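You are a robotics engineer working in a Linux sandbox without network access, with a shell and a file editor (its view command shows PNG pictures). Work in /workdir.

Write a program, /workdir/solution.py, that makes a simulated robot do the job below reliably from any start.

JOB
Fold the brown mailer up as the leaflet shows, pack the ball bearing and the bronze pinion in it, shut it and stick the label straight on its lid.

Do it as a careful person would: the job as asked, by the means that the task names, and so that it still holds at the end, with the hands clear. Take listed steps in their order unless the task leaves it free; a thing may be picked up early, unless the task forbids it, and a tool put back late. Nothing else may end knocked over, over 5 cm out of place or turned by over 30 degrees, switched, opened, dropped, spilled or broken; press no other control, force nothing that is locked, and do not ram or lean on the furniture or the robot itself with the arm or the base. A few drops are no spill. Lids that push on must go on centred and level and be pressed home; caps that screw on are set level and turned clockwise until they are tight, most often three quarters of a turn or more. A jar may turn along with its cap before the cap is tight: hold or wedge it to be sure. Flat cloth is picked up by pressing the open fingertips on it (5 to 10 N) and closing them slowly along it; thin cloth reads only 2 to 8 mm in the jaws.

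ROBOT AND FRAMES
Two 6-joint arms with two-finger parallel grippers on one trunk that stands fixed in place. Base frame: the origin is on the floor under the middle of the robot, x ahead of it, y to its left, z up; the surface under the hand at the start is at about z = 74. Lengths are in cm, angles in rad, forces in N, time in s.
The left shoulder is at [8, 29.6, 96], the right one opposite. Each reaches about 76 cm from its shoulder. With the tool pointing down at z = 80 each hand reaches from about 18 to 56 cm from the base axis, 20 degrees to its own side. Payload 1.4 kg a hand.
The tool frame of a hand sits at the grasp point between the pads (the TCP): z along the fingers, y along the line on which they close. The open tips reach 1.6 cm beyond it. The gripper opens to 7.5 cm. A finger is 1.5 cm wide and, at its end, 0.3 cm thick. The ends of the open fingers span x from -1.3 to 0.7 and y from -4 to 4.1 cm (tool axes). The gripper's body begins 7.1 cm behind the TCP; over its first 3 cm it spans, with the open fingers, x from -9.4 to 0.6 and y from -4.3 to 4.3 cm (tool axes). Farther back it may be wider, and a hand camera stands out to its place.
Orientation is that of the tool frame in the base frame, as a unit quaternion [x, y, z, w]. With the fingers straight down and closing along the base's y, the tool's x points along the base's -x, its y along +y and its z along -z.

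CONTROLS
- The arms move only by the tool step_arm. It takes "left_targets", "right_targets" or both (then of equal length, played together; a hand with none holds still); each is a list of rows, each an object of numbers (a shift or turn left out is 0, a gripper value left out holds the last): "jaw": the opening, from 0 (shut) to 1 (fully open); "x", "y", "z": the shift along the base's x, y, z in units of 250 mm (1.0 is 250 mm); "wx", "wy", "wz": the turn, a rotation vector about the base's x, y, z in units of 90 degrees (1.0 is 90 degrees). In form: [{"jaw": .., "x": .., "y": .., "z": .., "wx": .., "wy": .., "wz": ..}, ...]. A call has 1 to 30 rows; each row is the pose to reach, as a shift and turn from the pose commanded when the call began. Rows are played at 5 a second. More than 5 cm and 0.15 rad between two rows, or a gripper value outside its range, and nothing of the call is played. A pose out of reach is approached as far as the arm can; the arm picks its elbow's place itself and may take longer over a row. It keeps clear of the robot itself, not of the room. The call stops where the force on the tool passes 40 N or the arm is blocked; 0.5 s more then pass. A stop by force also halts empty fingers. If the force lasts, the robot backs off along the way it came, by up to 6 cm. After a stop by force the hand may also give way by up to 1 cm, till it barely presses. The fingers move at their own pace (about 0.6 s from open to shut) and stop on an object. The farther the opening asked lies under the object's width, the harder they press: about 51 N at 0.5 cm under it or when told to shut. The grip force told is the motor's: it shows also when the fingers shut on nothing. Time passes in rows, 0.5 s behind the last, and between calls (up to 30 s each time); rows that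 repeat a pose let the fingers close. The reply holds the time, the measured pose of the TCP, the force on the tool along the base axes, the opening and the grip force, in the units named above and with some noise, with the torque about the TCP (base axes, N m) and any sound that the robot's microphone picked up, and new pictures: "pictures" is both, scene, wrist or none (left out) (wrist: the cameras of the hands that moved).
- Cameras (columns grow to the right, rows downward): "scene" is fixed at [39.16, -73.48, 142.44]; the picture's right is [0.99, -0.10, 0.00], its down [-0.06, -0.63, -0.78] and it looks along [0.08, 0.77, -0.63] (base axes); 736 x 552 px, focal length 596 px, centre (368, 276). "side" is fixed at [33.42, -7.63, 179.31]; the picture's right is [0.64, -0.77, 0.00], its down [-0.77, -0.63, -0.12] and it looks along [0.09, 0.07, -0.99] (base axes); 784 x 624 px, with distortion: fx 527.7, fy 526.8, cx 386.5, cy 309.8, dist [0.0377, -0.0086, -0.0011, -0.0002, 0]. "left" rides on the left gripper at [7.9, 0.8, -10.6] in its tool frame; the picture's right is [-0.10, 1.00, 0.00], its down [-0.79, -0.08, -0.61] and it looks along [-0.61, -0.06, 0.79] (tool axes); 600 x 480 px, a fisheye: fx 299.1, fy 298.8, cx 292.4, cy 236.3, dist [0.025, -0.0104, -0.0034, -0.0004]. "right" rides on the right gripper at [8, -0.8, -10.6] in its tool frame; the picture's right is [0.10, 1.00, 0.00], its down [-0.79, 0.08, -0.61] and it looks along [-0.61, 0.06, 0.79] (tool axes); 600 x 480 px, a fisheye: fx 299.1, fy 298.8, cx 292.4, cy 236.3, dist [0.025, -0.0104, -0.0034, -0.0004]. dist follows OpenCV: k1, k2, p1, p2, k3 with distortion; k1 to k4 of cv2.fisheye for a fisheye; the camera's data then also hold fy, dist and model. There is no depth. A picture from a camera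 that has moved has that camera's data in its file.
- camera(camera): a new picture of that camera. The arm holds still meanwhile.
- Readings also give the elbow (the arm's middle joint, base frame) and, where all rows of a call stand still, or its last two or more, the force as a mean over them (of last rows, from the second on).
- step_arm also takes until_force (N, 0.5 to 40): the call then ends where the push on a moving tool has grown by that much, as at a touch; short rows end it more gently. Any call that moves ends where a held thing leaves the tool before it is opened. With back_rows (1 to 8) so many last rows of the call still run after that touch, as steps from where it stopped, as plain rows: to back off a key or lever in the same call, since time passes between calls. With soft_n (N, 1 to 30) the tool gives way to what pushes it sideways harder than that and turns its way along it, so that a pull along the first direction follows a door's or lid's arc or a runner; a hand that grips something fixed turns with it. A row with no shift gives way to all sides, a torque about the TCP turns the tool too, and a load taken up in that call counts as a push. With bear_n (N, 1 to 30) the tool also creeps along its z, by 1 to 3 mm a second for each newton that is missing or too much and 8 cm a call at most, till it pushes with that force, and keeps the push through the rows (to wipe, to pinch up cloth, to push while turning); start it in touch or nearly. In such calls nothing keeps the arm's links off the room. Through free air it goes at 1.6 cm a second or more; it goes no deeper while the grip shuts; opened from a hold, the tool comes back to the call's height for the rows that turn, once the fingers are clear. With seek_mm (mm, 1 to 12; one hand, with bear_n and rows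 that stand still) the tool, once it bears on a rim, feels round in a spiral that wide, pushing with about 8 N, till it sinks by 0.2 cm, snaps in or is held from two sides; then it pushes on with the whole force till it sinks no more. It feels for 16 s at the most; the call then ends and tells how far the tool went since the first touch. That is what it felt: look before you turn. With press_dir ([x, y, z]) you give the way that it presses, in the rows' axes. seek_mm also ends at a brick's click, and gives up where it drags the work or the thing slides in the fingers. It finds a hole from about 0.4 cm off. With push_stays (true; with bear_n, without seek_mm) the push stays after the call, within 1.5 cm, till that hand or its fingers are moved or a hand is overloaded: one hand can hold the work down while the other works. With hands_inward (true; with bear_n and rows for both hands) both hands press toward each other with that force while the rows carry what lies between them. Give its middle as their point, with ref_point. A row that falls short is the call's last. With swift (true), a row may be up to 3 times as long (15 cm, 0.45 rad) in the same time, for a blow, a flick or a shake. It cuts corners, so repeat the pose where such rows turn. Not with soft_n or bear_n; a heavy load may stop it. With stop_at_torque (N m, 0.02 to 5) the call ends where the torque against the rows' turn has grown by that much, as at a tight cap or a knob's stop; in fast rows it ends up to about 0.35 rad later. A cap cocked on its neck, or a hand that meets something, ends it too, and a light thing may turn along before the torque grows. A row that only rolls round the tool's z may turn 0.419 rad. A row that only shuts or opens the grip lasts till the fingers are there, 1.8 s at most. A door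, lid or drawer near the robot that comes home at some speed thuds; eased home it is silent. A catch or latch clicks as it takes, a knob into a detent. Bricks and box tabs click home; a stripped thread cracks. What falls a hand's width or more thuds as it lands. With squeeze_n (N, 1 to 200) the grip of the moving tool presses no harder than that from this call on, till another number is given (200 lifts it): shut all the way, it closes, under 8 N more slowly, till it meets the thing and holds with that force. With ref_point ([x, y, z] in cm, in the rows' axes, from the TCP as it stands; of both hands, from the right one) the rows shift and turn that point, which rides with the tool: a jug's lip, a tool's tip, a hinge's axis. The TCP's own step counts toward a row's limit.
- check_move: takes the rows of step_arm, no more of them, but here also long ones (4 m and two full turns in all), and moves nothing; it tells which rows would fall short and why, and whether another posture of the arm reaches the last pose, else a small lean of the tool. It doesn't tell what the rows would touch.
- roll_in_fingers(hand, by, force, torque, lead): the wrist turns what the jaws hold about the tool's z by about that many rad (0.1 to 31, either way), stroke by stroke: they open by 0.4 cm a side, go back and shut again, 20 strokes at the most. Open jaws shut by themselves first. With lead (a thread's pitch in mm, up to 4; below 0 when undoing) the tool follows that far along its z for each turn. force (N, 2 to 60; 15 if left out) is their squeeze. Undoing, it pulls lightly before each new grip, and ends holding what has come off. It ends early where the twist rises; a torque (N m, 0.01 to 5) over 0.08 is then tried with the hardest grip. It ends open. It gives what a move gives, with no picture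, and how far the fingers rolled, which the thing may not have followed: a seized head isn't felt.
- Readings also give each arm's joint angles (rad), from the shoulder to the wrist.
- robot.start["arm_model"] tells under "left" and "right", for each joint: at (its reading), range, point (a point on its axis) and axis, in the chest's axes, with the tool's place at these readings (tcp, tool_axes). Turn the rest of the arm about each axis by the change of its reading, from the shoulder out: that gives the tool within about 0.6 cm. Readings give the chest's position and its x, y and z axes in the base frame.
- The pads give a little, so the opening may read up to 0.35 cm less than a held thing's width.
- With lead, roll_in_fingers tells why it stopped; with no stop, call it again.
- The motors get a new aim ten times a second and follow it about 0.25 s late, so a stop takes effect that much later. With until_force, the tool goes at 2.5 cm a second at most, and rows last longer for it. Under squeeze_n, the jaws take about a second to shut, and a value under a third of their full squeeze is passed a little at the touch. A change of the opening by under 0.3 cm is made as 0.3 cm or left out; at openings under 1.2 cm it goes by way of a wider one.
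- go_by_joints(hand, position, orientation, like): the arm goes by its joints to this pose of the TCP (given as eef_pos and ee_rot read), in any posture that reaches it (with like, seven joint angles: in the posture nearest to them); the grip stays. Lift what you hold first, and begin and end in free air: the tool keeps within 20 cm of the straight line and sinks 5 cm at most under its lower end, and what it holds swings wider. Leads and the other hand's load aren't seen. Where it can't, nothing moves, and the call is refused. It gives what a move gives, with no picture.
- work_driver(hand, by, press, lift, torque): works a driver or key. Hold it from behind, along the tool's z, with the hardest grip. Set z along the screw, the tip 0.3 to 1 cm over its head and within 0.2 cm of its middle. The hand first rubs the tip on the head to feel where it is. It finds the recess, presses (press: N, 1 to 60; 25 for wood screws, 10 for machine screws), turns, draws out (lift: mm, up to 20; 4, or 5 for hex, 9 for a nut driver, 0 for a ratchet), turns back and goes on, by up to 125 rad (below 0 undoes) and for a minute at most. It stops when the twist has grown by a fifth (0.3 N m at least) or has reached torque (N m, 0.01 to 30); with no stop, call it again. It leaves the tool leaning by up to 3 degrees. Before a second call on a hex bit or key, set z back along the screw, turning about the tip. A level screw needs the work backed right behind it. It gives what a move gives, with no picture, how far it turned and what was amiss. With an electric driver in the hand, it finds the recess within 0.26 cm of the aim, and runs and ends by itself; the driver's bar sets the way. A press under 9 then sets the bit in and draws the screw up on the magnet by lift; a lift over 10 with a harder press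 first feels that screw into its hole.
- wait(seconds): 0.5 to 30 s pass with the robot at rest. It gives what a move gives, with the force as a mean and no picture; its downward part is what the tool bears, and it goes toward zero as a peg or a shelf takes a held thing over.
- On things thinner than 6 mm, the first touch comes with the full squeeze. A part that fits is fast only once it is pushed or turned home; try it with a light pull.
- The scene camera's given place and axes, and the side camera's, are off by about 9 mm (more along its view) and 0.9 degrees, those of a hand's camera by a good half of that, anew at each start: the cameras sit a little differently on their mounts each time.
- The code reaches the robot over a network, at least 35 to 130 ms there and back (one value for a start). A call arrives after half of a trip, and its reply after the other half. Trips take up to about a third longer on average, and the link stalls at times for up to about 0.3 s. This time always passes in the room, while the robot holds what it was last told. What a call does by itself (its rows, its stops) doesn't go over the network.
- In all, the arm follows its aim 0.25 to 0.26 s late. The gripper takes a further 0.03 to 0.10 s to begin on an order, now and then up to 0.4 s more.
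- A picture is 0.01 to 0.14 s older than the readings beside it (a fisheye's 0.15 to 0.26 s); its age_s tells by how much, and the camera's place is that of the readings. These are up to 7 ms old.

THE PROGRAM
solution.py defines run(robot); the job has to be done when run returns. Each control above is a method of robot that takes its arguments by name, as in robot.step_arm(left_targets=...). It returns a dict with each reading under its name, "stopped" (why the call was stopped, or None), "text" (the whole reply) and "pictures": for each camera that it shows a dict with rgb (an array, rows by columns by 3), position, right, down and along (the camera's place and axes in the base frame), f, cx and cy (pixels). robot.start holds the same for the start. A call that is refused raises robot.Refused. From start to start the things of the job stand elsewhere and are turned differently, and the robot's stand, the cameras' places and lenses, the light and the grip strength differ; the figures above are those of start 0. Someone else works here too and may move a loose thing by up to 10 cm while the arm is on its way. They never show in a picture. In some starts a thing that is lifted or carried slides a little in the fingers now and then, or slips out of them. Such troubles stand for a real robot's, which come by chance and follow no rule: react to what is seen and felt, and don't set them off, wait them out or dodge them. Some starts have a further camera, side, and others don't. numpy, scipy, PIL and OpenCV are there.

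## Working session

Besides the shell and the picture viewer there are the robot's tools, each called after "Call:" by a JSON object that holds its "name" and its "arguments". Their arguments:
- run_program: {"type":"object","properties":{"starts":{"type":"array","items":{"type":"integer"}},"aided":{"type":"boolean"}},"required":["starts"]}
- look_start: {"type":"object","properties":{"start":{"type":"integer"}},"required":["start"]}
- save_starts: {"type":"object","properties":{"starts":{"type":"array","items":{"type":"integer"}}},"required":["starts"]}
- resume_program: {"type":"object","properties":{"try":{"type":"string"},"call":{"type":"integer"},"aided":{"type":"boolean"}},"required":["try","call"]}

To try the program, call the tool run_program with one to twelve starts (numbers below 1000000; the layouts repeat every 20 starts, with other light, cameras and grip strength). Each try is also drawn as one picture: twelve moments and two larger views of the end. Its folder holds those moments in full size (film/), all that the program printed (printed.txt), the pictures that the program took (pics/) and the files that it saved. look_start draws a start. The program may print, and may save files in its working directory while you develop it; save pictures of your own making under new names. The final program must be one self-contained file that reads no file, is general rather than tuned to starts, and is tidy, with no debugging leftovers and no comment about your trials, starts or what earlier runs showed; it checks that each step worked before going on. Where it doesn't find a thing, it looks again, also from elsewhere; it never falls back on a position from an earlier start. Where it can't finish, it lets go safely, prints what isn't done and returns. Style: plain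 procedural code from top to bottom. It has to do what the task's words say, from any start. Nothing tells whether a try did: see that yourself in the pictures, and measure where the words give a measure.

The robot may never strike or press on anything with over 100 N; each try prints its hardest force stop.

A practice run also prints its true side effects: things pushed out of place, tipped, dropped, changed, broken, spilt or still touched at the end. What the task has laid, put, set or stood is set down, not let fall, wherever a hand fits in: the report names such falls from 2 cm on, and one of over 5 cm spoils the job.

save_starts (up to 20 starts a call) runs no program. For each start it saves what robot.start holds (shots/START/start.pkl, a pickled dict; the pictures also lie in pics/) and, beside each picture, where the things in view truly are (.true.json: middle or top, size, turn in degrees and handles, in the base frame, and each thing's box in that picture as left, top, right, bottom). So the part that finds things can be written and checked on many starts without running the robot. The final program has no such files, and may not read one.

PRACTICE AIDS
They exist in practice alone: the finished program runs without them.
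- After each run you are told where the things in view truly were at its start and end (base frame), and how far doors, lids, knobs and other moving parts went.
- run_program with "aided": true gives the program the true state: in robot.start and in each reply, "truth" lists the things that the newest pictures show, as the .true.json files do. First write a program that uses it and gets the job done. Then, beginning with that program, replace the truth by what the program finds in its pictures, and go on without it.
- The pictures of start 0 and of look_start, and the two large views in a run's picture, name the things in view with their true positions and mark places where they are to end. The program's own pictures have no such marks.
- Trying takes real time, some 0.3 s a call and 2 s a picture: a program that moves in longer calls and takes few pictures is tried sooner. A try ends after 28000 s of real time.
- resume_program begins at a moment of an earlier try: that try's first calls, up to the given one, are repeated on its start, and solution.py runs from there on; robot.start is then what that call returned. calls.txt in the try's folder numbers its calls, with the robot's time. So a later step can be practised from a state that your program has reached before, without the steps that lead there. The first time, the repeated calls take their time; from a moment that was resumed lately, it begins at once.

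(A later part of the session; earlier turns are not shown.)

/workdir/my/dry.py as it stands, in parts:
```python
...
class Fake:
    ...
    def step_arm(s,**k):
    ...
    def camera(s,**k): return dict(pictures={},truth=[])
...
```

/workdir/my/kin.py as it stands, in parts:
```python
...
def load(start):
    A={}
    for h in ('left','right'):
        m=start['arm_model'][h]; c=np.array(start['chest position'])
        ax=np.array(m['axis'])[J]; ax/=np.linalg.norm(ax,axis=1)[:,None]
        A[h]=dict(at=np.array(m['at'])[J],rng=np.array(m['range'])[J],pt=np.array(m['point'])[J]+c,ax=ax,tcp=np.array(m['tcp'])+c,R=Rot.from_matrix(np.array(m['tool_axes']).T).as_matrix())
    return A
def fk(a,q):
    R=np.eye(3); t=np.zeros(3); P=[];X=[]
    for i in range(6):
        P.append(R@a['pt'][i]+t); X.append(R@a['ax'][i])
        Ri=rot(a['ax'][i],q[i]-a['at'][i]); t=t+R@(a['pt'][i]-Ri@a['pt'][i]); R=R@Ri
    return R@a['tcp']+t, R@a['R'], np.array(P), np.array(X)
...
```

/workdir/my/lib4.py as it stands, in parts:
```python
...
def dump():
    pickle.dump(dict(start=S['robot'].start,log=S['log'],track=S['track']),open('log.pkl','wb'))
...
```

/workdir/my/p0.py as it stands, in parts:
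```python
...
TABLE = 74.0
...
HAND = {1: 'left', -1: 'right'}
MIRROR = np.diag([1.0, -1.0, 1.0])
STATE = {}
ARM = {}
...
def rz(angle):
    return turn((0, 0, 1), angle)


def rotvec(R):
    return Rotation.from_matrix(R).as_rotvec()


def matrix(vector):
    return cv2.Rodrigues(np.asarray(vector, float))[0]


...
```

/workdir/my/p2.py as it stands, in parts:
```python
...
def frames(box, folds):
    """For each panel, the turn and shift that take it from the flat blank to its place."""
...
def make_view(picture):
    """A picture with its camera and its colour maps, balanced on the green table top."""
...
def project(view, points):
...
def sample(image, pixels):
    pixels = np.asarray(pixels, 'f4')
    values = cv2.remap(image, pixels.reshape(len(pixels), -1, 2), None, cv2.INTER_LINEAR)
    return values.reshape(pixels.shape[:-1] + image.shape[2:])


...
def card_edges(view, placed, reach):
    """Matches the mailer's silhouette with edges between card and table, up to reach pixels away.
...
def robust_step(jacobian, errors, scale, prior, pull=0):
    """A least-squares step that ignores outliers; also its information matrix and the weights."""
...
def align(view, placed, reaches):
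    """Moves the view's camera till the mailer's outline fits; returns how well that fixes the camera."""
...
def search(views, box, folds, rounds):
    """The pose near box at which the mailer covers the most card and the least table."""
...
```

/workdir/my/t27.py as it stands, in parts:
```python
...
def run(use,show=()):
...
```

```bash
cd /workdir; cat my/t24.py; echo -----; cat my/t25.py; echo ----; cat my/t26.py; python3 -c "
import pickle
s=pickle.load(open('shots/2/start.pkl','rb'))
for k,v in s.items():
    if k not in('pictures','text'): print(k,str(v)[:900])
for c,p in s['pictures'].items(): print(c,{k:(v if k!='rgb' else v.shape) for k,v in p.items()})
"
```

```text
exec(open('p0.py').read()+open('p2.py').read())
import pickle,json,glob,time,kin
OUT={}
for n in(2,7,16,11):
    d=pickle.load(open(f'../runs/055_start{n}/log.pkl','rb')); A=kin.load(d['start']); m=[t for t in d['start']['truth'] if t['name']=='brown mailer'][0]
    true=np.array([*m['centre'][:2],m['yaw']+90]); rec=[]; off={h:np.radians([-.5,1.4,-1.5,2.4,0,0]) for h in A}
    for r in d['log']:
        for h,pic in r['pictures'].items():
            if h not in A: continue
            q=np.array(r[h+'_joint angles'])[kin.J]; v=make_view(pic); p0,R0=v['p'].copy(),v['R'].copy()
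            a,b=kin.fk(A[h],q),kin.fk(A[h],q+off[h]); D=b[1]@a[1].T; v['p']=b[0]+D@(p0-a[0]); v['R']=D@R0
            H,w=align(v,frames(true,{}),(30,24,18,12,8,5,3,3,2,2)); e=card_edges(v,frames(true,{}),2)[3]
            rec.append(dict(h=h,q=q,way=r['way'][h],p0=p0,R0=R0,p=v['p'],R=v['R'],H=H,w=w,e=np.median(abs(e))))
    OUT[n]=(A,true,rec); print(n,[round(r['w']) for r in rec],np.max([r['e'] for r in rec]))
pickle.dump(OUT,open('rec55.pkl','wb'))
-----
from kin import *
from scipy.optimize import least_squares
import sys
OUT=pickle.load(open('rec55.pkl','rb'))
def torque(a,q):
    p,R,P,X=fk(a,q); g=np.array([0,0,-1.])
    ms=[(1.4,(P[1]+P[2])/2,1),(1.0,(P[2]+P[3])/2,2),(.45,P[3]*.3+P[4]*.7,3),(.4,P[5],4),(.75,p+R@[-2.5,0,-10],5)]
    return np.array([sum(m*9.81*X[j]@np.cross(c-P[j],g)/100 for m,c,k in ms if k>=j) for j in range(6)])
def prep(n):
    A,true,rec=OUT[n]
    for r in rec:
        a=A[r['h']]; r['tau']=torque(a,r['q']); r['fk']=fk(a,r['q']); C=np.linalg.inv(r['H']+1e-3*np.eye(6))*1.0+np.diag([.03**2]*3+[np.radians(.05)**2]*3); r['L']=np.linalg.cholesky(np.linalg.inv(C)).T
    return A,true,[r for r in rec if r['w']>30]
def err(a,r,dq,mount,box,true):
    p0,R0=r['fk'][:2]; p1,R1=fk(a,r['q']+np.radians(dq))[:2]; D=R1@R0.T
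    p=p1+D@(r['p0']-p0)+R1@mount[:3]; R=Rot.from_rotvec(R1@np.radians(mount[3:])).as_matrix()@D@r['R0']
    c=np.r_[true[:2],0]; Z=rz(box[2]); pm=Z@(r['p']-c)+c+np.r_[box[:2],0]; Rm=Z@r['R']; w=Rot.from_matrix(Rm@R.T).as_rotvec()
    return np.r_[pm-p,w],pm-p+np.cross(w,p1+R1@TIP-p)
TIP=np.array([0,0,1.6])
def fit(n,feat,nf,sig):
    A,true,rec=prep(n); N=12+nf
    def E(x): return [err(A[r['h']],r,y[:6]+feat(r,y[12:]),y[6:12],x[:3],true) for r in rec for y in [x[3:3+N] if r['h']=='left' else x[3+N:]]]
    def f(x): return np.r_[np.concatenate([r['L']@e[0] for r,e in zip(rec,E(x))]),x/np.r_[.04,.04,.4,np.tile(np.r_[[3.]*6,[.4]*3,[.4]*3,sig],2)]]
    s=least_squares(f,np.zeros(3+2*N),loss='soft_l1',f_scale=2); x=s.x; e=E(x)
    return x,np.array([t[1] for t in e]),np.degrees([t[0][3:] for t in e]),rec
if __name__=='__main__':
  for name,feat,nf,sig in(('const',lambda r,y:0,0,[]),
    ('way',lambda r,y:y*r['way'],6,[1]*6),
    ('sag',lambda r,y:y*r['tau']+np.r_[y[0]*r['way'][0],0,0,0,0,0],6,[1,1,1,3,3,3]),
    ('sag+sign',lambda r,y:y[:6]*r['tau']+np.r_[y[0]*r['way'][0],0,0,0,y[6:8]*np.tanh(r['tau'][4:]/.04)],8,[1,1,1,3,3,3,1,1])):
    print(name)
    for n in OUT:
        x,t,w,rec=fit(n,feat,nf,sig); N=12+nf
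        print(n,'tip rms',np.sqrt((t**2).mean(0)),'max %.2f'%np.linalg.norm(t,axis=1).max(),'rot %.2f'%np.sqrt((w**2).mean()),'' if nf==0 else (x[15:15+nf],x[15+N:]))
----
from t25 import *
R={n:fit(n,lambda r,y:y[:6]*r['tau']+np.r_[y[0]*r['way'][0],0,0,0,0,0],6,[1,1,1,3,3,3]) for n in OUT}
for n in R: print(n,R[n][0][:3],R[n][0][3:15],R[n][0][21:33])
T=np.array([R[n][1] for n in R]); Wd=np.array([R[n][2] for n in R]); rec=R[2][3]
for i in range(0,48): print(i,rec[i]['h'][0],np.degrees(rec[i]['q']).round().astype(int),(T[:,i].mean(0)*10).round(1),(T[:,i].std(0)*10).round(1),Wd[:,i].mean(0).round(2),Wd[:,i].std(0).max().round(2)) if i<24 or abs(T[:,i].mean(0)).max()>.2 else 0
print('syst',np.sqrt((T.mean(0)**2).mean(0)),'rand',np.sqrt(T.var(0).mean(0)))
stopped None
t 0.0
left_eef_pos [24.23, 48.69, 98.31]
left_ee_rot [-0.002, 1.0, 0.006, 0.001]
left_force [0.8, -0.4, 0.1]
left_ft_torque [-0.01, -0.01, -0.01]
left_width 7.5
left_grip_force 0.1
left_joint angles [-0.686, 0.072, 0.0, 1.738, 1.321, 1.58, -0.684]
left_elbow [8.99, 32.49, 122.28]
right_eef_pos [31.73, -9.78, 95.71]
right_ee_rot [-0.002, 1.0, 0.004, -0.001]
right_force [-0.3, -0.5, 0.3]
right_ft_torque [0.03, 0.04, 0.0]
right_width 7.5
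right_grip_force 0.0
right_joint angles [0.588, 0.349, 0.0, 1.504, 1.285, 1.562, 0.585]
right_elbow [15.19, -23.9, 120.81]
chest position [-0.02, -0.01, 96.02]
chest axes [[1.0, 0.0, 0.0], [0.0, 1.0, 0.0], [0.0, 0.0, 1.0]]
arm_model {'left': {'at': [-0.68644, 0.07173, 0.0, 1.73835, 1.32191, 1.5797, -0.68365], 'range': [[-2.58309, 3.01942], [-1.53589, 2.05949], [0.0, 0.0], [0.03491, 3.05433], [-1.53589, 1.53589], [0.03491, 3.10669], [-2.05949, 2.05949]], 'point': [[6.0, 30.0, -4.09], [7.55, 31.27, 0.0], [7.55, 31.27, 0.0], [9.01, 32.46, 26.33], [28.52, 48.45, 26.35], [31.63, 51.0, 18.99], [28.58, 48.54, 15.42]], 'axis': [[0.0, 0.0, -1.0], [-0.6337, 0.7736, 0.0], [0.0, 0.0, 0.0], [-0.6337, 0.7736, 0.0], [-0.6337, 0.7736, 0.0], [0.7735, 0.6337, 0.0096], [-0.0018, -0.0129, 0.9999]], 'slides': [False, False, False, False, False, False, False], 'tcp': [24.21, 48.7, 2.32], 'tool_axes': [[-1.0, -0.0027, -0.0018], [-0.0028, 0.9999, 0.0129], [0.0018, 0.0129, -0.9999]]}, 'right': {'at': [0.58765, 0.34854, 0.0, 1.50517, 1.28456, 1.56242, 0.58469], 'range': [[-2.58309, 3.01942], [-1.53589, 2.05949], [0.0, 0.0], [0.03491, 3.05433
scene {'position': array([ 41.52, -76.7 , 136.14]), 'right': array([ 0.9987, -0.051 ,  0.    ]), 'down': array([-0.0288, -0.5644, -0.825 ]), 'along': array([ 0.042 ,  0.8239, -0.5652]), 'f': 626.7, 'cx': 368.0, 'cy': 276.0, 'age_s': 0.024, 'rgb': (552, 736, 3)}
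right {'position': array([ 23.98, -10.65, 106.39]), 'right': array([-0.1001,  0.9949,  0.0099]), 'down': array([0.7875, 0.0732, 0.6119]), 'along': array([ 0.6082,  0.069 , -0.7908]), 'f': 299.1, 'cx': 292.4, 'cy': 236.3, 'fy': 298.8, 'dist': array([ 0.025 , -0.0104, -0.0034, -0.0004]), 'model': 'fisheye', 'age_s': 0.181, 'rgb': (480, 600, 3)}
left {'position': array([ 16.35,  49.33, 108.93]), 'right': array([0.0951, 0.9953, 0.0142]), 'down': array([ 0.7855, -0.0838,  0.6131]), 'along': array([ 0.6115, -0.0472, -0.7899]), 'f': 299.1, 'cx': 292.4, 'cy': 236.3, 'fy': 298.8, 'dist': array([ 0.025 , -0.0104, -0.0034, -0.0004]), 'model': 'fisheye', 'age_s': 0.167, 'rgb': (480, 600, 3)}
side {'position': array([ 19.19,   5.52, 180.92]), 'right': array([ 0.0357, -0.9994,  0.    ]), 'down': array([-0.957 , -0.0342, -0.2879]), 'along': array([ 0.2877,  0.0103, -0.9577]), 'f': 585.6, 'cx': 386.5, 'cy': 309.8, 'fy': 584.7, 'dist': array([ 0.0377, -0.0086, -0.0011, -0.0002,  0.    ]), 'model': 'radial', 'age_s': 0.019, 'rgb': (624, 784, 3)}
```

```bash
cd /workdir/my; cat > t28.py <<'E'
from t27 import *
run(['way','shift*'],['shift','shiftr','mt'])
run(['way','shift*','box'],['shift','shiftr','box','mt'])
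run(['way'],['mt'])
# FK vs reported tcp
import kin
for n in (2,7):
    d=pickle.load(open(f'../runs/055_start{n}/log.pkl','rb')); A=kin.load(d['start']); E=[]
    for r in d['log']:
        for h in r['pictures']:
            if h in A:
                p,R=kin.fk(A[h],np.array(r[h+'_joint angles'])[kin.J])[:2]; E.append(p-r[h+'_eef_pos'])
    E=np.array(E); print(E.mean(0),E.std(0),abs(E).max(0))
E
python3 t28.py; python3 - <<'E'
import json,glob
for f in sorted(glob.glob('/workdir/shots/3/pics/*scene*.true.json')):
    for t in json.load(open(f))['things']:
        if 'now' not in t: print({k:v for k,v in t.items()})
E
```

```text
way shift* | chi 2.3 tip mm [0.96 1.32 0.84] rot 0.18
    shift [ 0.67 -0.42 -0.11  0.8  -0.12 -0.14  1.41  0.1  -0.16  0.58  0.13 -0.43  0.55 -0.08 -0.12  0.37  0.34 -0.02 -0.63 -0.18  0.09 -0.75  0.11  0.  ]
    shiftr [ 0.13 -0.49 -0.01 -0.23 -0.71  0.01  0.33 -1.05  0.01 -0.35 -1.03 -0.01  0.46 -0.68 -0.   -0.26 -0.46  0.    0.34 -0.67 -0.01 -0.27 -0.79  0.  ]
    mt [-0.2  -0.34  0.07  0.54  0.14  0.57 -0.42  0.07 -0.29  0.35  0.14 -0.32  0.71  0.46 -0.53  0.2   0.3  -0.11  0.63 -0.24 -0.7   0.44  0.11 -0.86]
way shift* box | chi 2.3 tip mm [0.96 1.32 0.84] rot 0.18
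    shift [ 0.05 -0.16 -0.11  0.03  0.14 -0.15  0.12 -0.03 -0.16 -0.01 -0.   -0.43  0.03 -0.21 -0.12  0.02  0.21 -0.02 -0.03 -0.15  0.09 -0.04  0.14  0.  ]
    shiftr [ 0.13 -0.49 -0.01 -0.23 -0.71  0.01  0.34 -1.05  0.03 -0.36 -1.03  0.01  0.46 -0.67  0.   -0.26 -0.46  0.    0.34 -0.67 -0.01 -0.27 -0.8   0.01]
    box [ 0.71 -0.17  0.29  0.98 -0.32 -0.86  0.45  0.03 -0.22 -0.66 -0.1  -0.12]
    mt [-0.2  -0.34  0.07  0.54  0.14  0.57 -0.42  0.07 -0.29  0.35  0.14 -0.32  0.71  0.46 -0.53  0.2   0.3  -0.11  0.63 -0.24 -0.7   0.44  0.11 -0.86]
way | chi 4.2 tip mm [1.28 1.69 1.19] rot 0.24
    mt [-0.23 -0.37  0.26  0.52  0.27  0.72 -0.49  0.02 -0.13  0.38  0.18 -0.11  0.69  0.34 -0.36  0.16  0.35  0.02  0.63 -0.31 -0.72  0.52  0.24 -0.87]
[-0.02 -0.02  0.02] [0.03 0.03 0.03] [0.08 0.09 0.07]
[-0.   -0.    0.01] [0.02 0.02 0.03] [0.07 0.05 0.11]
{'name': 'brown mailer', 'centre': [43.8, 1.8, 74.1], 'size': [18.6, 11.8, 0.3], 'yaw': -108.0, 'tilt': 0, 'foot_top_z': [74.0, 74.3], 'box': [318, 290, 407, 358]}
{'name': 'ball bearing', 'centre': [46.0, 36.0, 76.0], 'size': [5.2, 5.2, 1.6], 'yaw': -94.0, 'tilt': 0, 'foot_top_z': [75.2, 76.8], 'box': [400, 224, 421, 240]}
{'name': 'brown mailer inside', 'top': [44.2, 1.7, 74.3], 'size': [14.2, 9.1], 'yaw': -108.0}
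{'name': 'bronze pinion', 'centre': [56.0, 35.4, 76.0], 'size': [5.5, 5.5, 1.7], 'yaw': -94.0, 'tilt': 0, 'foot_top_z': [75.2, 76.9], 'box': [437, 232, 459, 250]}
{'name': 'label', 'centre': [49.0, -29.0, 81.5], 'size': [5.7, 7.6, 0.0], 'yaw': -105.0, 'tilt': 0, 'foot_top_z': [81.5, 81.6], 'box': [317, 390, 366, 426]}
{'name': 'label feeder', 'centre': [53.3, -30.2, 77.7], 'size': [12.0, 11.8, 7.5], 'yaw': -105.0, 'tilt': 0, 'foot_top_z': [74.0, 81.5], 'box': [321, 388, 403, 477]}
```

```bash
cd /workdir; python3 - <<'E'
import cv2,glob,numpy as np,pickle
ims=[]
for n in (2,7,16,11):
    d=pickle.load(open(f'runs/055_start{n}/log.pkl','rb'))
    L=[r['pictures']['left']['rgb'] for r in d['log'] if 'left' in r['pictures']]
    ims.append(np.median(np.array(L),0).astype('u1')[...,::-1])
cv2.imwrite('my/a.png',np.vstack([np.hstack(ims[:2]),np.hstack(ims[2:])]))
E
```

```text
(no output)
```

View /workdir/my/a.png

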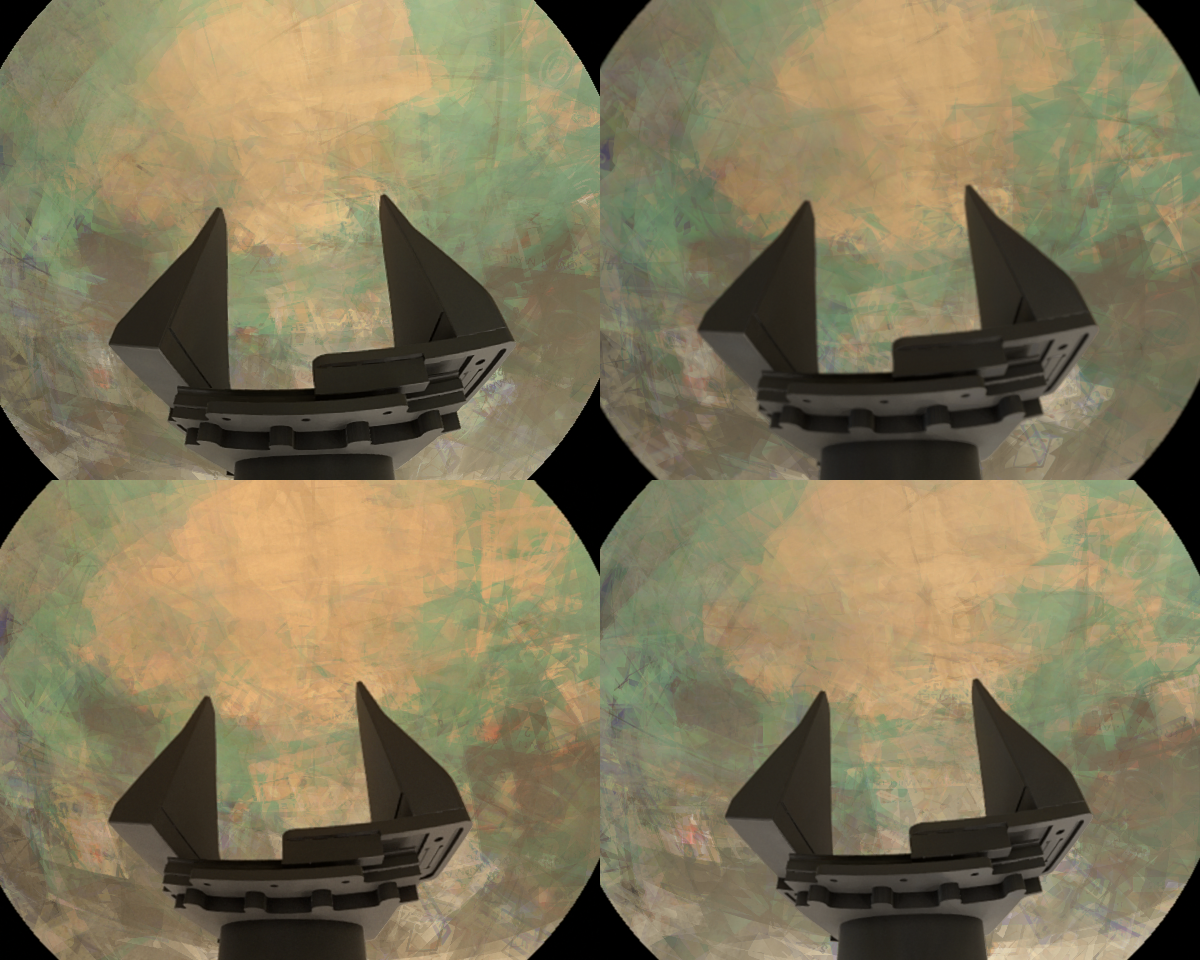

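```bash
cd /workdir/my; cat > p1.py <<'E'
# ---------------------------------------------------------------- the arms

JOINTS = [0, 1, 3, 4, 5, 6]
TIP = np.array([0.1, 0, 1.6])
STIFFNESS = np.array([8000, 8000, 8000, 1000, 1000, 1000])
FRICTION = np.radians([.25, .75, .57, .48, .42, .36])
PLAY = np.radians([.25, .05, .05, .04, .08, .02])
# An arm's errors: six joint offsets, then shift and turn of its shoulder and of its camera.
ERROR_MEAN = np.array([-.5, 1.4, -.8, 1.5, 0, 0] + [0, 0, 0, 0, -.7, 0] + [0] * 6)
ERROR_SPREAD = np.array([3.0] * 6 + [.3, .3, .3, .5, .5, .2] + [.4] * 6)


def load_arm(start, k):
    given = start['arm_model'][HAND[k]]
    chest = np.array(start['chest position'])
    at, limits, points, axes = (np.array(given[key])[JOINTS] for key in ('at', 'range', 'point', 'axis'))
    model = dict(at=at, limits=limits, points=points + chest, axes=axes / np.linalg.norm(axes, axis=1)[:, None],
                 tcp=given['tcp'] + chest, R=Rotation.from_matrix(np.array(given['tool_axes']).T).as_matrix())
    ARM[k] = dict(nominal=model, errors=ERROR_MEAN, real=corrected(model, ERROR_MEAN), jaw=1.0)
    resync(k)


def corrected(model, errors):
    tilt, shoulder = matrix(np.radians(errors[9:12])), model['points'][0]
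    shift = shoulder - tilt @ shoulder + errors[6:9]
    return dict(model, at=model['at'] - np.radians(errors[:6]), points=model['points'] @ tilt.T + shift,
                axes=model['axes'] @ tilt.T, tcp=tilt @ model['tcp'] + shift, R=tilt @ model['R'])


def forward(model, q):
    """The TCP and the tool's orientation, and each joint's point and axis."""
    R, t, points, axes = np.eye(3), np.zeros(3), [], []
    for point, axis, angle in zip(model['points'], model['axes'], q - model['at']):
        points.append(R @ point + t)
        axes.append(R @ axis)
        R = R @ matrix(axis * angle)
        t = points[-1] - R @ point
    return R @ model['tcp'] + t, R @ model['R'], np.array(points), np.array(axes)


def inverse(model, tip, R, q):
    """The joint angles near q that bring the fingertips to a pose, and by how much they miss it."""
    for _ in range(25):
        tcp, now, points, axes = forward(model, q)
        miss = np.r_[tip - R @ TIP - tcp, 20 * rotvec(R @ now.T)]
        if np.linalg.norm(miss) < 5e-3:
            break
        jacobian = np.vstack([np.cross(axes, tcp - points).T, 20 * axes.T])
        change = np.linalg.solve(jacobian.T @ jacobian + 0.3 * np.eye(6), jacobian.T @ miss)
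        q = np.clip(q + change * min(1, 0.4 / np.abs(change).max()), *(model['limits'] + [0.06, -0.06]).T)
    return q, np.linalg.norm(miss)


def reading(k, name):
    return STATE['reply'][f'{HAND[k]}_{name}']


def joints(k):
    return np.array(reading(k, 'joint angles'))[JOINTS]


def resync(k):
    ARM[k].update(command=joints(k), aim=joints(k), way=np.zeros(6), load=np.zeros(6))


def tip_pose(k, q):
    tcp, R = forward(ARM[k]['real'], q)[:2]
    return tcp + R @ TIP, R


def tip_now(k):
    return tip_pose(k, joints(k) - ARM[k]['way'] * PLAY)


def yielding(model, q, load):
    """How far the soft joints must be driven past q for the fingertips to exert this load."""
    tcp, R, points, axes = forward(model, q)
    return (np.cross(axes, tcp + R @ TIP - points) @ load[:3] + axes @ load[3:]) / STIFFNESS


def goal(k, tip, R, jaw=0, force=(0, 0, 0), torque=(0, 0, 0)):
    """A way point in the base frame, with the force and torque (N cm) to exert there."""
    return dict(k=k, tip=np.array(tip, float), R=R, jaw=jaw, load=np.r_[force, torque])


def in_box(point):
    x, y, yaw = STATE['box']
    return rz(yaw) @ point + [x, y, TABLE]


def spot(k, point, R, jaw=0, finger=0, force=(0, 0, 0), torque=(0, 0, 0)):
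    """A way point in the box frame, given for the left hand and mirrored for the right one.

    With finger at 1 or -1, that fingertip goes to the point instead of the middle of the jaws.
    """
    lever = R[:, 1] * finger * 3.75 * jaw
    point, torque = point - lever, torque + np.cross(lever, force)
    if k < 0:
        point, force, torque, R = MIRROR @ point, MIRROR @ force, -MIRROR @ torque, MIRROR @ R @ MIRROR
    yaw = rz(STATE['box'][2])
    return goal(k, in_box(point), yaw @ R, jaw, yaw @ force, yaw @ torque)


def plan(paths, step):
    """Each hand's states along its way points, with commands that lead by friction and load."""
    states = {path[0]['k']: [] for path in paths}
    last = {k: dict(ARM[k], **dict(zip(('tip', 'R'), tip_pose(k, ARM[k]['aim'])))) for k in states}
    for index in range(max(map(len, paths))):
        legs = [(last[path[0]['k']], path[min(index, len(path) - 1)]) for path in paths]
        count = int(np.ceil(max(max(np.linalg.norm(b['tip'] - a['tip']) / step - 0.01, 1,
                                    np.linalg.norm(rotvec(b['R'] @ a['R'].T)) / 0.11,
                                    np.linalg.norm((b['load'] - a['load'])[:3]) / 5) for a, b in legs)))
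        for a, b in legs:
            k, aim, way = b['k'], a['aim'], a['way']
            for part in np.arange(1, count + 1) / count:
                tip, load, jaw = (a[key] + (b[key] - a[key]) * part for key in ('tip', 'load', 'jaw'))
                q, _ = inverse(ARM[k]['real'], tip, matrix(rotvec(b['R'] @ a['R'].T) * part) @ a['R'], aim)
                aim, way = q, np.clip(way + (q - aim) / np.radians(0.4), -1, 1)
                command = aim + way * (FRICTION + PLAY) + yielding(ARM[k]['real'], aim, load)
                states[k].append(dict(aim=aim, way=way, command=command, load=load, jaw=jaw))
            last[k] = dict(b, aim=aim, way=way)
    return states


def make_rows(states, first):
    """The rows of one call from this state on, and for each row the state that it leads to."""
    rows, leads = {k: [] for k in states}, []
    origin = {k: forward(ARM[k]['nominal'], ARM[k]['command']) for k in states}
    for index in range(first, max(map(len, states.values()))):
        legs = {k: (states[k][index - 1]['command'] if index > first else ARM[k]['command'],
                    states[k][index]['command']) for k in states}
        ends = [[forward(ARM[k]['nominal'], q) for q in leg] for k, leg in legs.items()]
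        count = 1 + int(max(max(np.linalg.norm(b[0] - a[0]) / 4.3, np.linalg.norm(rotvec(b[1] @ a[1].T)) / 0.135)
                            for a, b in ends))
        if len(leads) + count > 30:
            break
        leads += [index] * count
        for k, (a, b) in legs.items():
            for part in np.arange(1, count + 1) / count:
                tcp, R = forward(ARM[k]['nominal'], a + (b - a) * part)[:2]
                values = *(tcp - origin[k][0]) / 25, *rotvec(R @ origin[k][1].T) / (np.pi / 2), \
                    np.clip(states[k][index]['jaw'], 0, 1)
                rows[k].append(dict(zip(('x', 'y', 'z', 'wx', 'wy', 'wz', 'jaw'), map(float, values))))
    return rows, leads


def move(*paths, step=3.0, hold=0, **options):
    """Moves one hand or both together, each to a way point or along a list of them."""
    states = plan([path if isinstance(path, list) else [path] for path in paths], step)
    for k in states:
        states[k] += states[k][-1:] * hold
    index = 0
    while index < max(map(len, states.values())):
        rows, leads = make_rows(states, index)
        reply = STATE['reply'] = STATE['robot'].step_arm(**{f'{HAND[k]}_targets': rows[k] for k in rows}, **options)
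        STATE['sounds'] += reply.get('heard') or ''
        trouble = reply['stopped'] or next((key for key in reply if 'out of reach' in key), None)
        if not trouble:
            index = leads[-1] + 1
            for k in states:
                ARM[k].update(states[k][leads[-1]])
            continue
        for k in states:
            resync(k)
        if 'left the tool' not in trouble:
            raise RuntimeError(f'the arm stopped: {trouble}')
        index = leads[min(len(leads), int(re.search(r'row (\d+)', trouble).group(1))) - 1]


E
cat > p2b.py <<'E'
# ---------------------------------------------------------------- calibration and tracking

def wrist_camera(view, model, errors):
    """Where a hand's camera truly was, given the arm's corrected model and its errors."""
    tcp, R = forward(ARM[view['k']]['nominal'], view['q'])[:2]
    real_tcp, real_R = forward(model, view['q'] - view['way'] * PLAY)[:2]
    return (real_tcp + real_R @ (R.T @ (view['told'][0] - tcp) + errors[12:15]),
            real_R @ matrix(np.radians(errors[15:])) @ R.T @ view['told'][1])


def put_camera(view):
    if 'k' in view:
        view['p'], view['R'] = wrist_camera(view, ARM[view['k']]['real'], ARM[view['k']]['errors'])
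    elif view['name'] in STATE['cameras']:
        view['p'], view['R'] = STATE['cameras'][view['name']]


def look(camera):
    """A new view from a fixed camera, given by its name, or from a hand's, given by its side."""
    name = HAND.get(camera, camera)
    view = dict(make_view(STATE['robot'].camera(camera=name)['pictures'][name]), name=name)
    if camera in HAND:
        view.update(k=camera, q=joints(camera), way=ARM[camera]['way'], told=(view['p'], view['R']))
    put_camera(view)
    return view


def box_motion(box, other):
    """The turn and shift that carry things from one box pose to another."""
    R = rz(other[2] - box[2])
    return R, np.r_[other[:2], 0] - R @ np.r_[box[:2], 0]


def fit_arms(views, box):
    """Finds the arms' errors, and the blank's pose, that explain where the views were taken."""
    def residuals(x):
        errors = {1: x[3:21], -1: x[21:]}
        models = {k: corrected(ARM[k]['nominal'], errors[k]) for k in HAND}
        R, t = box_motion(box, x[:3])
        parts = [(errors[k] - ERROR_MEAN) / ERROR_SPREAD for k in HAND]
        for view in views:
            p, axes = wrist_camera(view, models[view['k']], errors[view['k']])
            parts.append(view['trust'] @ np.r_[R @ view['p'] + t - p, rotvec(R @ view['R'] @ axes.T)])
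        return np.concatenate(parts)

    fit = least_squares(residuals, np.r_[box, ARM[1]['errors'], ARM[-1]['errors']], loss='soft_l1', f_scale=2,
                        max_nfev=15, ftol=1e-4)
    for k, errors in ((1, fit.x[3:21]), (-1, fit.x[21:])):
        ARM[k].update(errors=errors, real=corrected(ARM[k]['nominal'], errors))
    return fit.x[:3], np.median(np.abs(fit.fun))


def align_afresh(view, box, reaches):
    R, t = box_motion(search([view], box, {}, [(1.5, 4, 4, 3), (.5, 2, 1.5, 2)]), box)
    view['p'], view['R'] = R @ view['p'] + t, R @ view['R']
    return align(view, frames(box, {}), reaches)


def calibrate(wrist_views, fixed_views, box):
    """Uses the flat blank as a target for the arms and all cameras; returns whether it all agrees."""
    for attempt in range(3):
        for view in wrist_views:
            put_camera(view)
            information, view['matches'] = (align(view, frames(box, {}), (12, 8, 5, 3, 2, 2)) if attempt else
                                            align_afresh(view, box, (30, 24, 18, 12, 8, 5, 3)))
            scatter = np.linalg.inv(information + 1e-3 * np.eye(6)) + np.diag([1e-3] * 3 + [1e-6] * 3)
            view['trust'] = np.linalg.cholesky(np.linalg.inv(scatter)).T
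        box, misfit = fit_arms([view for view in wrist_views if view['matches'] > 30], box)
    STATE['box'] = box
    for view in fixed_views:
        if align_afresh(view, box, (12, 8, 5, 3, 2, 2))[1] > 60:
            STATE['cameras'][view['name']] = view['p'], view['R']
    return misfit < 2 and 'scene' in STATE['cameras']


E
cat > t29.py <<'E'
exec(''.join(open(f).read() for f in('p0.py','p1.py','p2.py','p2b.py')))
import pickle,time,sys
np.set_printoptions(precision=2,suppress=True,linewidth=200)
def load(n,sel=None):
    d=pickle.load(open(f'../runs/055_start{n}/log.pkl','rb')); STATE.update(reply=d['start'],cameras={},sounds='')
    for k in HAND: load_arm(d['start'],k)
    W={1:[],-1:[]};F=[]
    for r in d['log']:
        for h,pic in r['pictures'].items():
            v=dict(make_view(pic),name=h)
            if h in('left','right'):
                k=1 if h=='left' else -1; v.update(k=k,q=np.array(r[h+'_joint angles'])[JOINTS],way=r['way'][h],told=(v['p'],v['R'])); W[k].append(v)
            else: F.append(v)
    m=[t for t in d['start']['truth'] if t['name']=='brown mailer'][0]
    return W,F,np.array([*m['centre'][:2],m['yaw']+90])
def tips(views):
    g=np.median([v['rgb'].sum(2) for v in views],0); out=[]
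    for s in(-1,1):
        v=views[0]; tcp,R=forward(ARM[v['k']]['real'],v['q']-v['way']*PLAY)[:2]; put_camera(v); px=project(v,tcp+R@[.3,s*3.85,1.6])
        x0,y0=px.round().astype(int); w=g[y0-25:y0+25,x0-25:x0+25]; m=w<(np.percentile(w,3)+np.median(w[:10]))/2; ys,xs=np.nonzero(m); top=ys.min()
        out+=[xs[ys<=top+2].mean()+x0-25-px[0],top+y0-25-px[1]]
    return np.array(out)
if __name__=='__main__':
  for n in(2,7,16,11):
    W,F,true=load(n); t=time.time(); box=search(F,(43,2,0),{},[(2.5,7,10,6),(.8,3,3,3),(.3,2,1,2)])
    ok=calibrate(W[1]+W[-1],F,box); print(n,ok,'%.1fs'%(time.time()-t),true,box,STATE['box'],list(STATE['cameras']),min(v['matches'] for v in W[1]+W[-1]))
    for k in HAND: print('  ',ARM[k]['errors'],tips(W[k]))
    pickle.dump((ARM,STATE['box'],STATE['cameras']),open(f'cal_{n}.pkl','wb'))
E
python3 t29.py; python3 - <<'E'
import pickle
d=pickle.load(open('/workdir/runs/055_start2/log.pkl','rb')); print([k for k in d['log'][-1]])
E
tail -3 ../runs/055_start2/calls.txt | cut -c1-300
```

```text
2 True 20.8s [43.  -0.7  7. ] [43.3 -0.3  6. ] [42.31 -0.53  6.69] ['scene', 'side'] 43.411186524062174
   [ 0.37  0.49  0.06  1.68  1.59 -0.56  0.04 -0.14 -0.14  0.13 -0.44 -0.   -0.2  -0.35  0.04  0.36  0.27  0.06] [-2.68 -4.44  4.21 -4.68]
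   [ 0.33  0.54  0.18  1.47  1.28  1.82 -0.04  0.14 -0.17 -0.19 -0.61  0.    0.51  0.17  0.56 -0.19 -0.28  0.02] [-2.21 -2.97  3.98 -2.1 ]
7 True 17.5s [44.5  2.5  5. ] [45.   3.6  5. ] [43.57  2.91  6.  ] ['scene', 'side'] 69.77366604367866
   [-1.16  1.61 -0.3   3.07 -1.32 -1.01 -0.03  0.01 -0.03  0.26 -0.97  0.   -0.41  0.03 -0.3  -0.46 -0.11  0.02] [-5.88 -1.92  0.38 -4.03]
   [ 0.38  1.22 -0.6   2.32 -0.63 -0.33  0.03 -0.01 -0.4  -0.29 -0.97  0.    0.34  0.14 -0.32  0.28  0.06 -0.06] [-3.49 -2.84  3.58 -0.61]
16 True 21.5s [42.6  3.3 -4. ] [44.1  3.1 -4. ] [42.17  3.24 -3.83] ['scene', 'side'] 78.38151894375991
   [-0.13  0.77 -0.15  1.31  0.23  0.46  0.03 -0.2  -0.09  0.45 -0.61 -0.    0.71  0.45 -0.54 -0.06 -0.3  -0.09] [-5.12 -0.91  0.39 -3.66]
   [ 0.1   0.72 -0.14  1.19  0.62 -1.53 -0.03  0.2  -0.08 -0.2  -0.42  0.    0.18  0.3  -0.14 -0.21 -0.4  -0.12] [-3.98 -1.29  3.41 -1.97]
11 True 23.0s [45.1  0.6 15. ] [45.8  1.2 16. ] [45.85  0.68 15.1 ] ['scene', 'side'] 91.89815840584193
   [ 0.43  0.91 -0.41 -1.27  2.17  3.47  0.04 -0.14  0.08  0.31 -0.6  -0.    0.62 -0.25 -0.73  0.06 -0.27 -0.01] [-3.02 -1.92  3.88 -1.9 ]
   [ 0.21  0.5   0.22 -2.08  0.41 -2.08 -0.04  0.14 -0.03 -0.25 -0.72  0.    0.42  0.09 -0.87 -0.45 -0.34 -0.06] [-1.41 -4.95  5.06 -3.61]
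['stopped', 't', 'left_eef_pos', 'left_ee_rot', 'left_force', 'left_ft_torque', 'left_width', 'left_grip_force', 'left_joint angles', 'left_elbow', 'right_eef_pos', 'right_ee_rot', 'right_force', 'right_ft_torque', 'right_width', 'right_grip_force', 'right_joint angles', 'right_elbow', "right joints allow a turn about the tool's z of", 'chest position', 'chest axes', 'truth', 'pictures', 'taken', 'way']
51 122.7 s step_arm
52 122.8 s camera
53 122.8 s camera
```

```bash
cd /workdir/my; cat > p2c.py <<'E'
def hinge(placed, name):
    """A point on a panel's hinge, the hinge's axis, and which panels turn with it."""
    parent, point, axis, _ = PANELS[name]
    R, t = placed[parent]
    carried = {name}
    for other, panel in PANELS.items():
        if panel[0] in carried:
            carried.add(other)
    return R @ point + t, R @ axis, np.array([other in carried for other in PANELS])


def fit_box(views, box, folds):
    """Fits the box's pose and the given folds to the views; also tells how many edge points agree."""
    x = expected = np.r_[box, list(folds.values())]
    spread = np.r_[3, 3, 10, [4] * len(folds), [0.1] * 3 * len(views)]
    for reach in (1.6, 1.1, 0.7, 0.45, 0.3):
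        placed = frames(x[:3], dict(zip(folds, x[3:])))
        hinges = [(placed['base'][1], [0, 0, 1], np.ones(len(PANELS)))] + [hinge(placed, name) for name in folds]
        jacobians, misses = [], []
        for index, view in enumerate(views):
            pixels = max(2, round(reach * view['f'] / np.linalg.norm(view['p'] - placed['base'][1])))
            points, owner, slope, errors = card_edges(view, placed, pixels)
            turns = [np.radians(np.cross(points - origin, slope) @ axis) * carried[owner]
                     for origin, axis, carried in hinges]
            own_shift = np.kron(np.eye(len(views))[index], slope)
            jacobians.append(np.c_[slope[:, :2], np.transpose(turns), own_shift] / max(pixels / 4, 0.8))
            misses.append(errors / max(pixels / 4, 0.8))
        pull = np.r_[expected - x, np.zeros(3 * len(views))] / spread ** 2
        step, _, weights = robust_step(np.vstack(jacobians), np.concatenate(misses), 1, np.diag(spread ** -2.0), pull)
        x = x + step[:len(x)]
    return x[:3], dict(zip(folds, x[3:])), weights.sum()


def locate(folds=None):
    """Finds the mailer anew with all cameras, expecting these newly made folds."""
    STATE['folds'].update(folds or {})
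    views = STATE['views'] = [look(camera) for camera in (*STATE['cameras'], 1, -1)]
    guesses = [STATE['box'], search(views[:-2], STATE['box'], STATE['folds'], [(2, 6, 8, 3), (.7, 2, 3, 2)])]
    box, angles, matches = max((fit_box(views, guess, STATE['folds']) for guess in guesses), key=lambda fit: fit[2])
    if matches < 25:
        raise RuntimeError('the mailer is not to be seen')
    STATE.update(box=box, angles=angles, matches=matches)


def table_edge(views):
    """The x at which the table begins, from the views that look down on its near edge."""
    x = np.arange(18, 36, 0.1)
    grid = np.stack(np.meshgrid(x, np.arange(-18, 24.0), TABLE), -1)[:, :, 0]
    rises = []
    for view in views:
        pixels = project(view, grid)
        top = sample(view['table'], pixels)
        off = (1 - top - sample(view['card'], pixels)) * (sample(view['rgb'][..., 1], pixels) > 30)
        rises.append((top[:, 6:] * off[:, :-6]).sum(0) * (view['p'][0] > x[3:-3] + 3))
    return x[3:-3][np.convolve(np.sum(rises, 0), np.hanning(9), 'same').argmax()]


E
cat > t30.py <<'E'
exec(open('t29.py').read().split("if __name__")[0]+open('p2c.py').read())
for n in(2,7,16,11):
    W,F,true=load(n); A,box,cams=pickle.load(open(f'cal_{n}.pkl','rb')); ARM.update(A); STATE['cameras']=cams
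    for v in W[1]+W[-1]+F: put_camera(v)
    print(n,table_edge(F[:1]),table_edge(F[1:]),table_edge(W[1]),table_edge(W[-1]),table_edge(F+W[1]+W[-1]),'gauge',box[0]-true[0],[v['p'][0].round() for v in F])
    t=time.time(); print(box,fit_box(F[:1],box+[.8,-.5,2],{})[::2],fit_box([F[0],W[1][3],W[-1][5]],box+[.8,-.5,2],{'lid':0})[::2],time.time()-t)
E
python3 t30.py; for r in 044 046 048 052 053 054; do grep -h -A0 -E '^==|TRUE' ../runs/${r}_start2/printed.txt | awk '/^==/{printf "\n%s: ",$3;next}{for(i=7;i<=NF;i++)printf "%s ",$i; printf "| "}'; done | cut -c1-400
```

```text
2 27.400000000000134 18.300000000000004 27.400000000000134 27.300000000000132 27.400000000000134 gauge -0.6941579942981946 [np.float64(41.0), np.float64(18.0)]
[42.31 -0.53  6.69] (array([42.31, -0.54,  6.68]), np.float64(183.97002337480998)) (array([42.23, -0.52,  6.74]), np.float64(420.7547834604196)) 0.12486433982849121
7 26.800000000000125 18.300000000000004 27.300000000000132 27.000000000000128 27.20000000000013 gauge -0.928873719559995 [np.float64(87.0), np.float64(30.0)]
[43.57  2.91  6.  ] (array([43.57,  2.92,  5.99]), np.float64(246.57271355216758)) (array([43.55,  3.03,  5.95]), np.float64(554.8787836898234)) 0.11794519424438477
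16 18.300000000000004 18.300000000000004 27.700000000000138 27.500000000000135 27.600000000000136 gauge -0.4288877271487266 [np.float64(28.0), np.float64(9.0)]
[42.17  3.24 -3.83] (array([42.17,  3.23, -3.83]), np.float64(197.6741915060977)) (array([42.11,  3.24, -3.83]), np.float64(497.9509985561579)) 0.12914347648620605
11 18.300000000000004 18.300000000000004 28.800000000000153 28.700000000000152 28.800000000000153 gauge 0.7520890765269854 [np.float64(23.0), np.float64(21.0)]
[45.85  0.68 15.1 ] (array([45.85,  0.68, 15.09]), np.float64(176.8598531840172)) (array([45.83,  0.7 , 15.13]), np.float64(506.05064383157827)) 0.0795748233795166

press: | li=88 rfe=88 lt=91 rbe=89 | | 
take: | B=87 rfe=86 | 
wall: | ri=7 rt=7 ro=13 | | rfe=89 ro=84 | | rt=82 ri=12 ro=88 | | lo=90 ri=51 ro=90 rt=99 lbe=90 | 
click: | ri=109 rt=71 | 
press: | ri=89 rt=90 B=89 | | | | | F=89 | 
leave: | 
pack: | | | | | 
pack: | | | | 
leave: lt=90 li=90 | 
pack: | | | | | 
pack: | | | | | 
wings: | | lw=89 rw=90 | lw=42 rw=42 | | rw=106 lw=104 LID=-2 | | rw=152 lw=145 tuck=3 | | rw=172 lw=172 LID=4 tuck=1 | rw=93 lw=92 | 
lid: | tuck=3 LID=24 B=91 | | LID=61 | | LID=85 | | tuck=1 LID=88 | 
tuck: | tuck=49 F=91 | | tuck=22 | | | | 
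home: | | | | | 
wings: | | lw=88 rw=90 LID=7 | lw=41 rw=42 LID=1 | | rw=101 lw=102 LID=-2 | | lw=140 rw=142 | | rw=172 lw=172 LID=0 | rw=94 lw=94 | 
tuck: | tuck=78 LID=4 | tuck=37 LID=1 | 
lid: | tuck=51 LID=28 B=91 | | LID=50 | | tuck=58 LID=60 | | tuck=51 LID=66 | | tuck=39 LID=82 | | | LID=87 tuck=28 | LID=68 | 
home: | LID=87 | | tuck=21 | tuck=30 LID=53 | 
tuck: | tuck=67 lt=91 LID=-21 B=85 | | tuck=138 LID=-50 | | tuck=73 LID=6 B=91 | LID=-5 | 
lid: LID=-3 | | tuck=117 LID=2 | | tuck=125 LID=35 | | tuck=123 LID=71 | | tuck=78 LID=54 | | tuck=76 LID=58 B=88 | | | tuck=104 LID=8 | 
lid: LID=-3 | | tuck=118 LID=3 | | tuck=121 LID=36 | | tuck=118 LID=71 | 
shut: | tuck=100 LID=77 | | tuck=88 LID=91 | | | | | 
peel: | | | | | | | | | 
lay: | | | | | | | | | | | | | 
```

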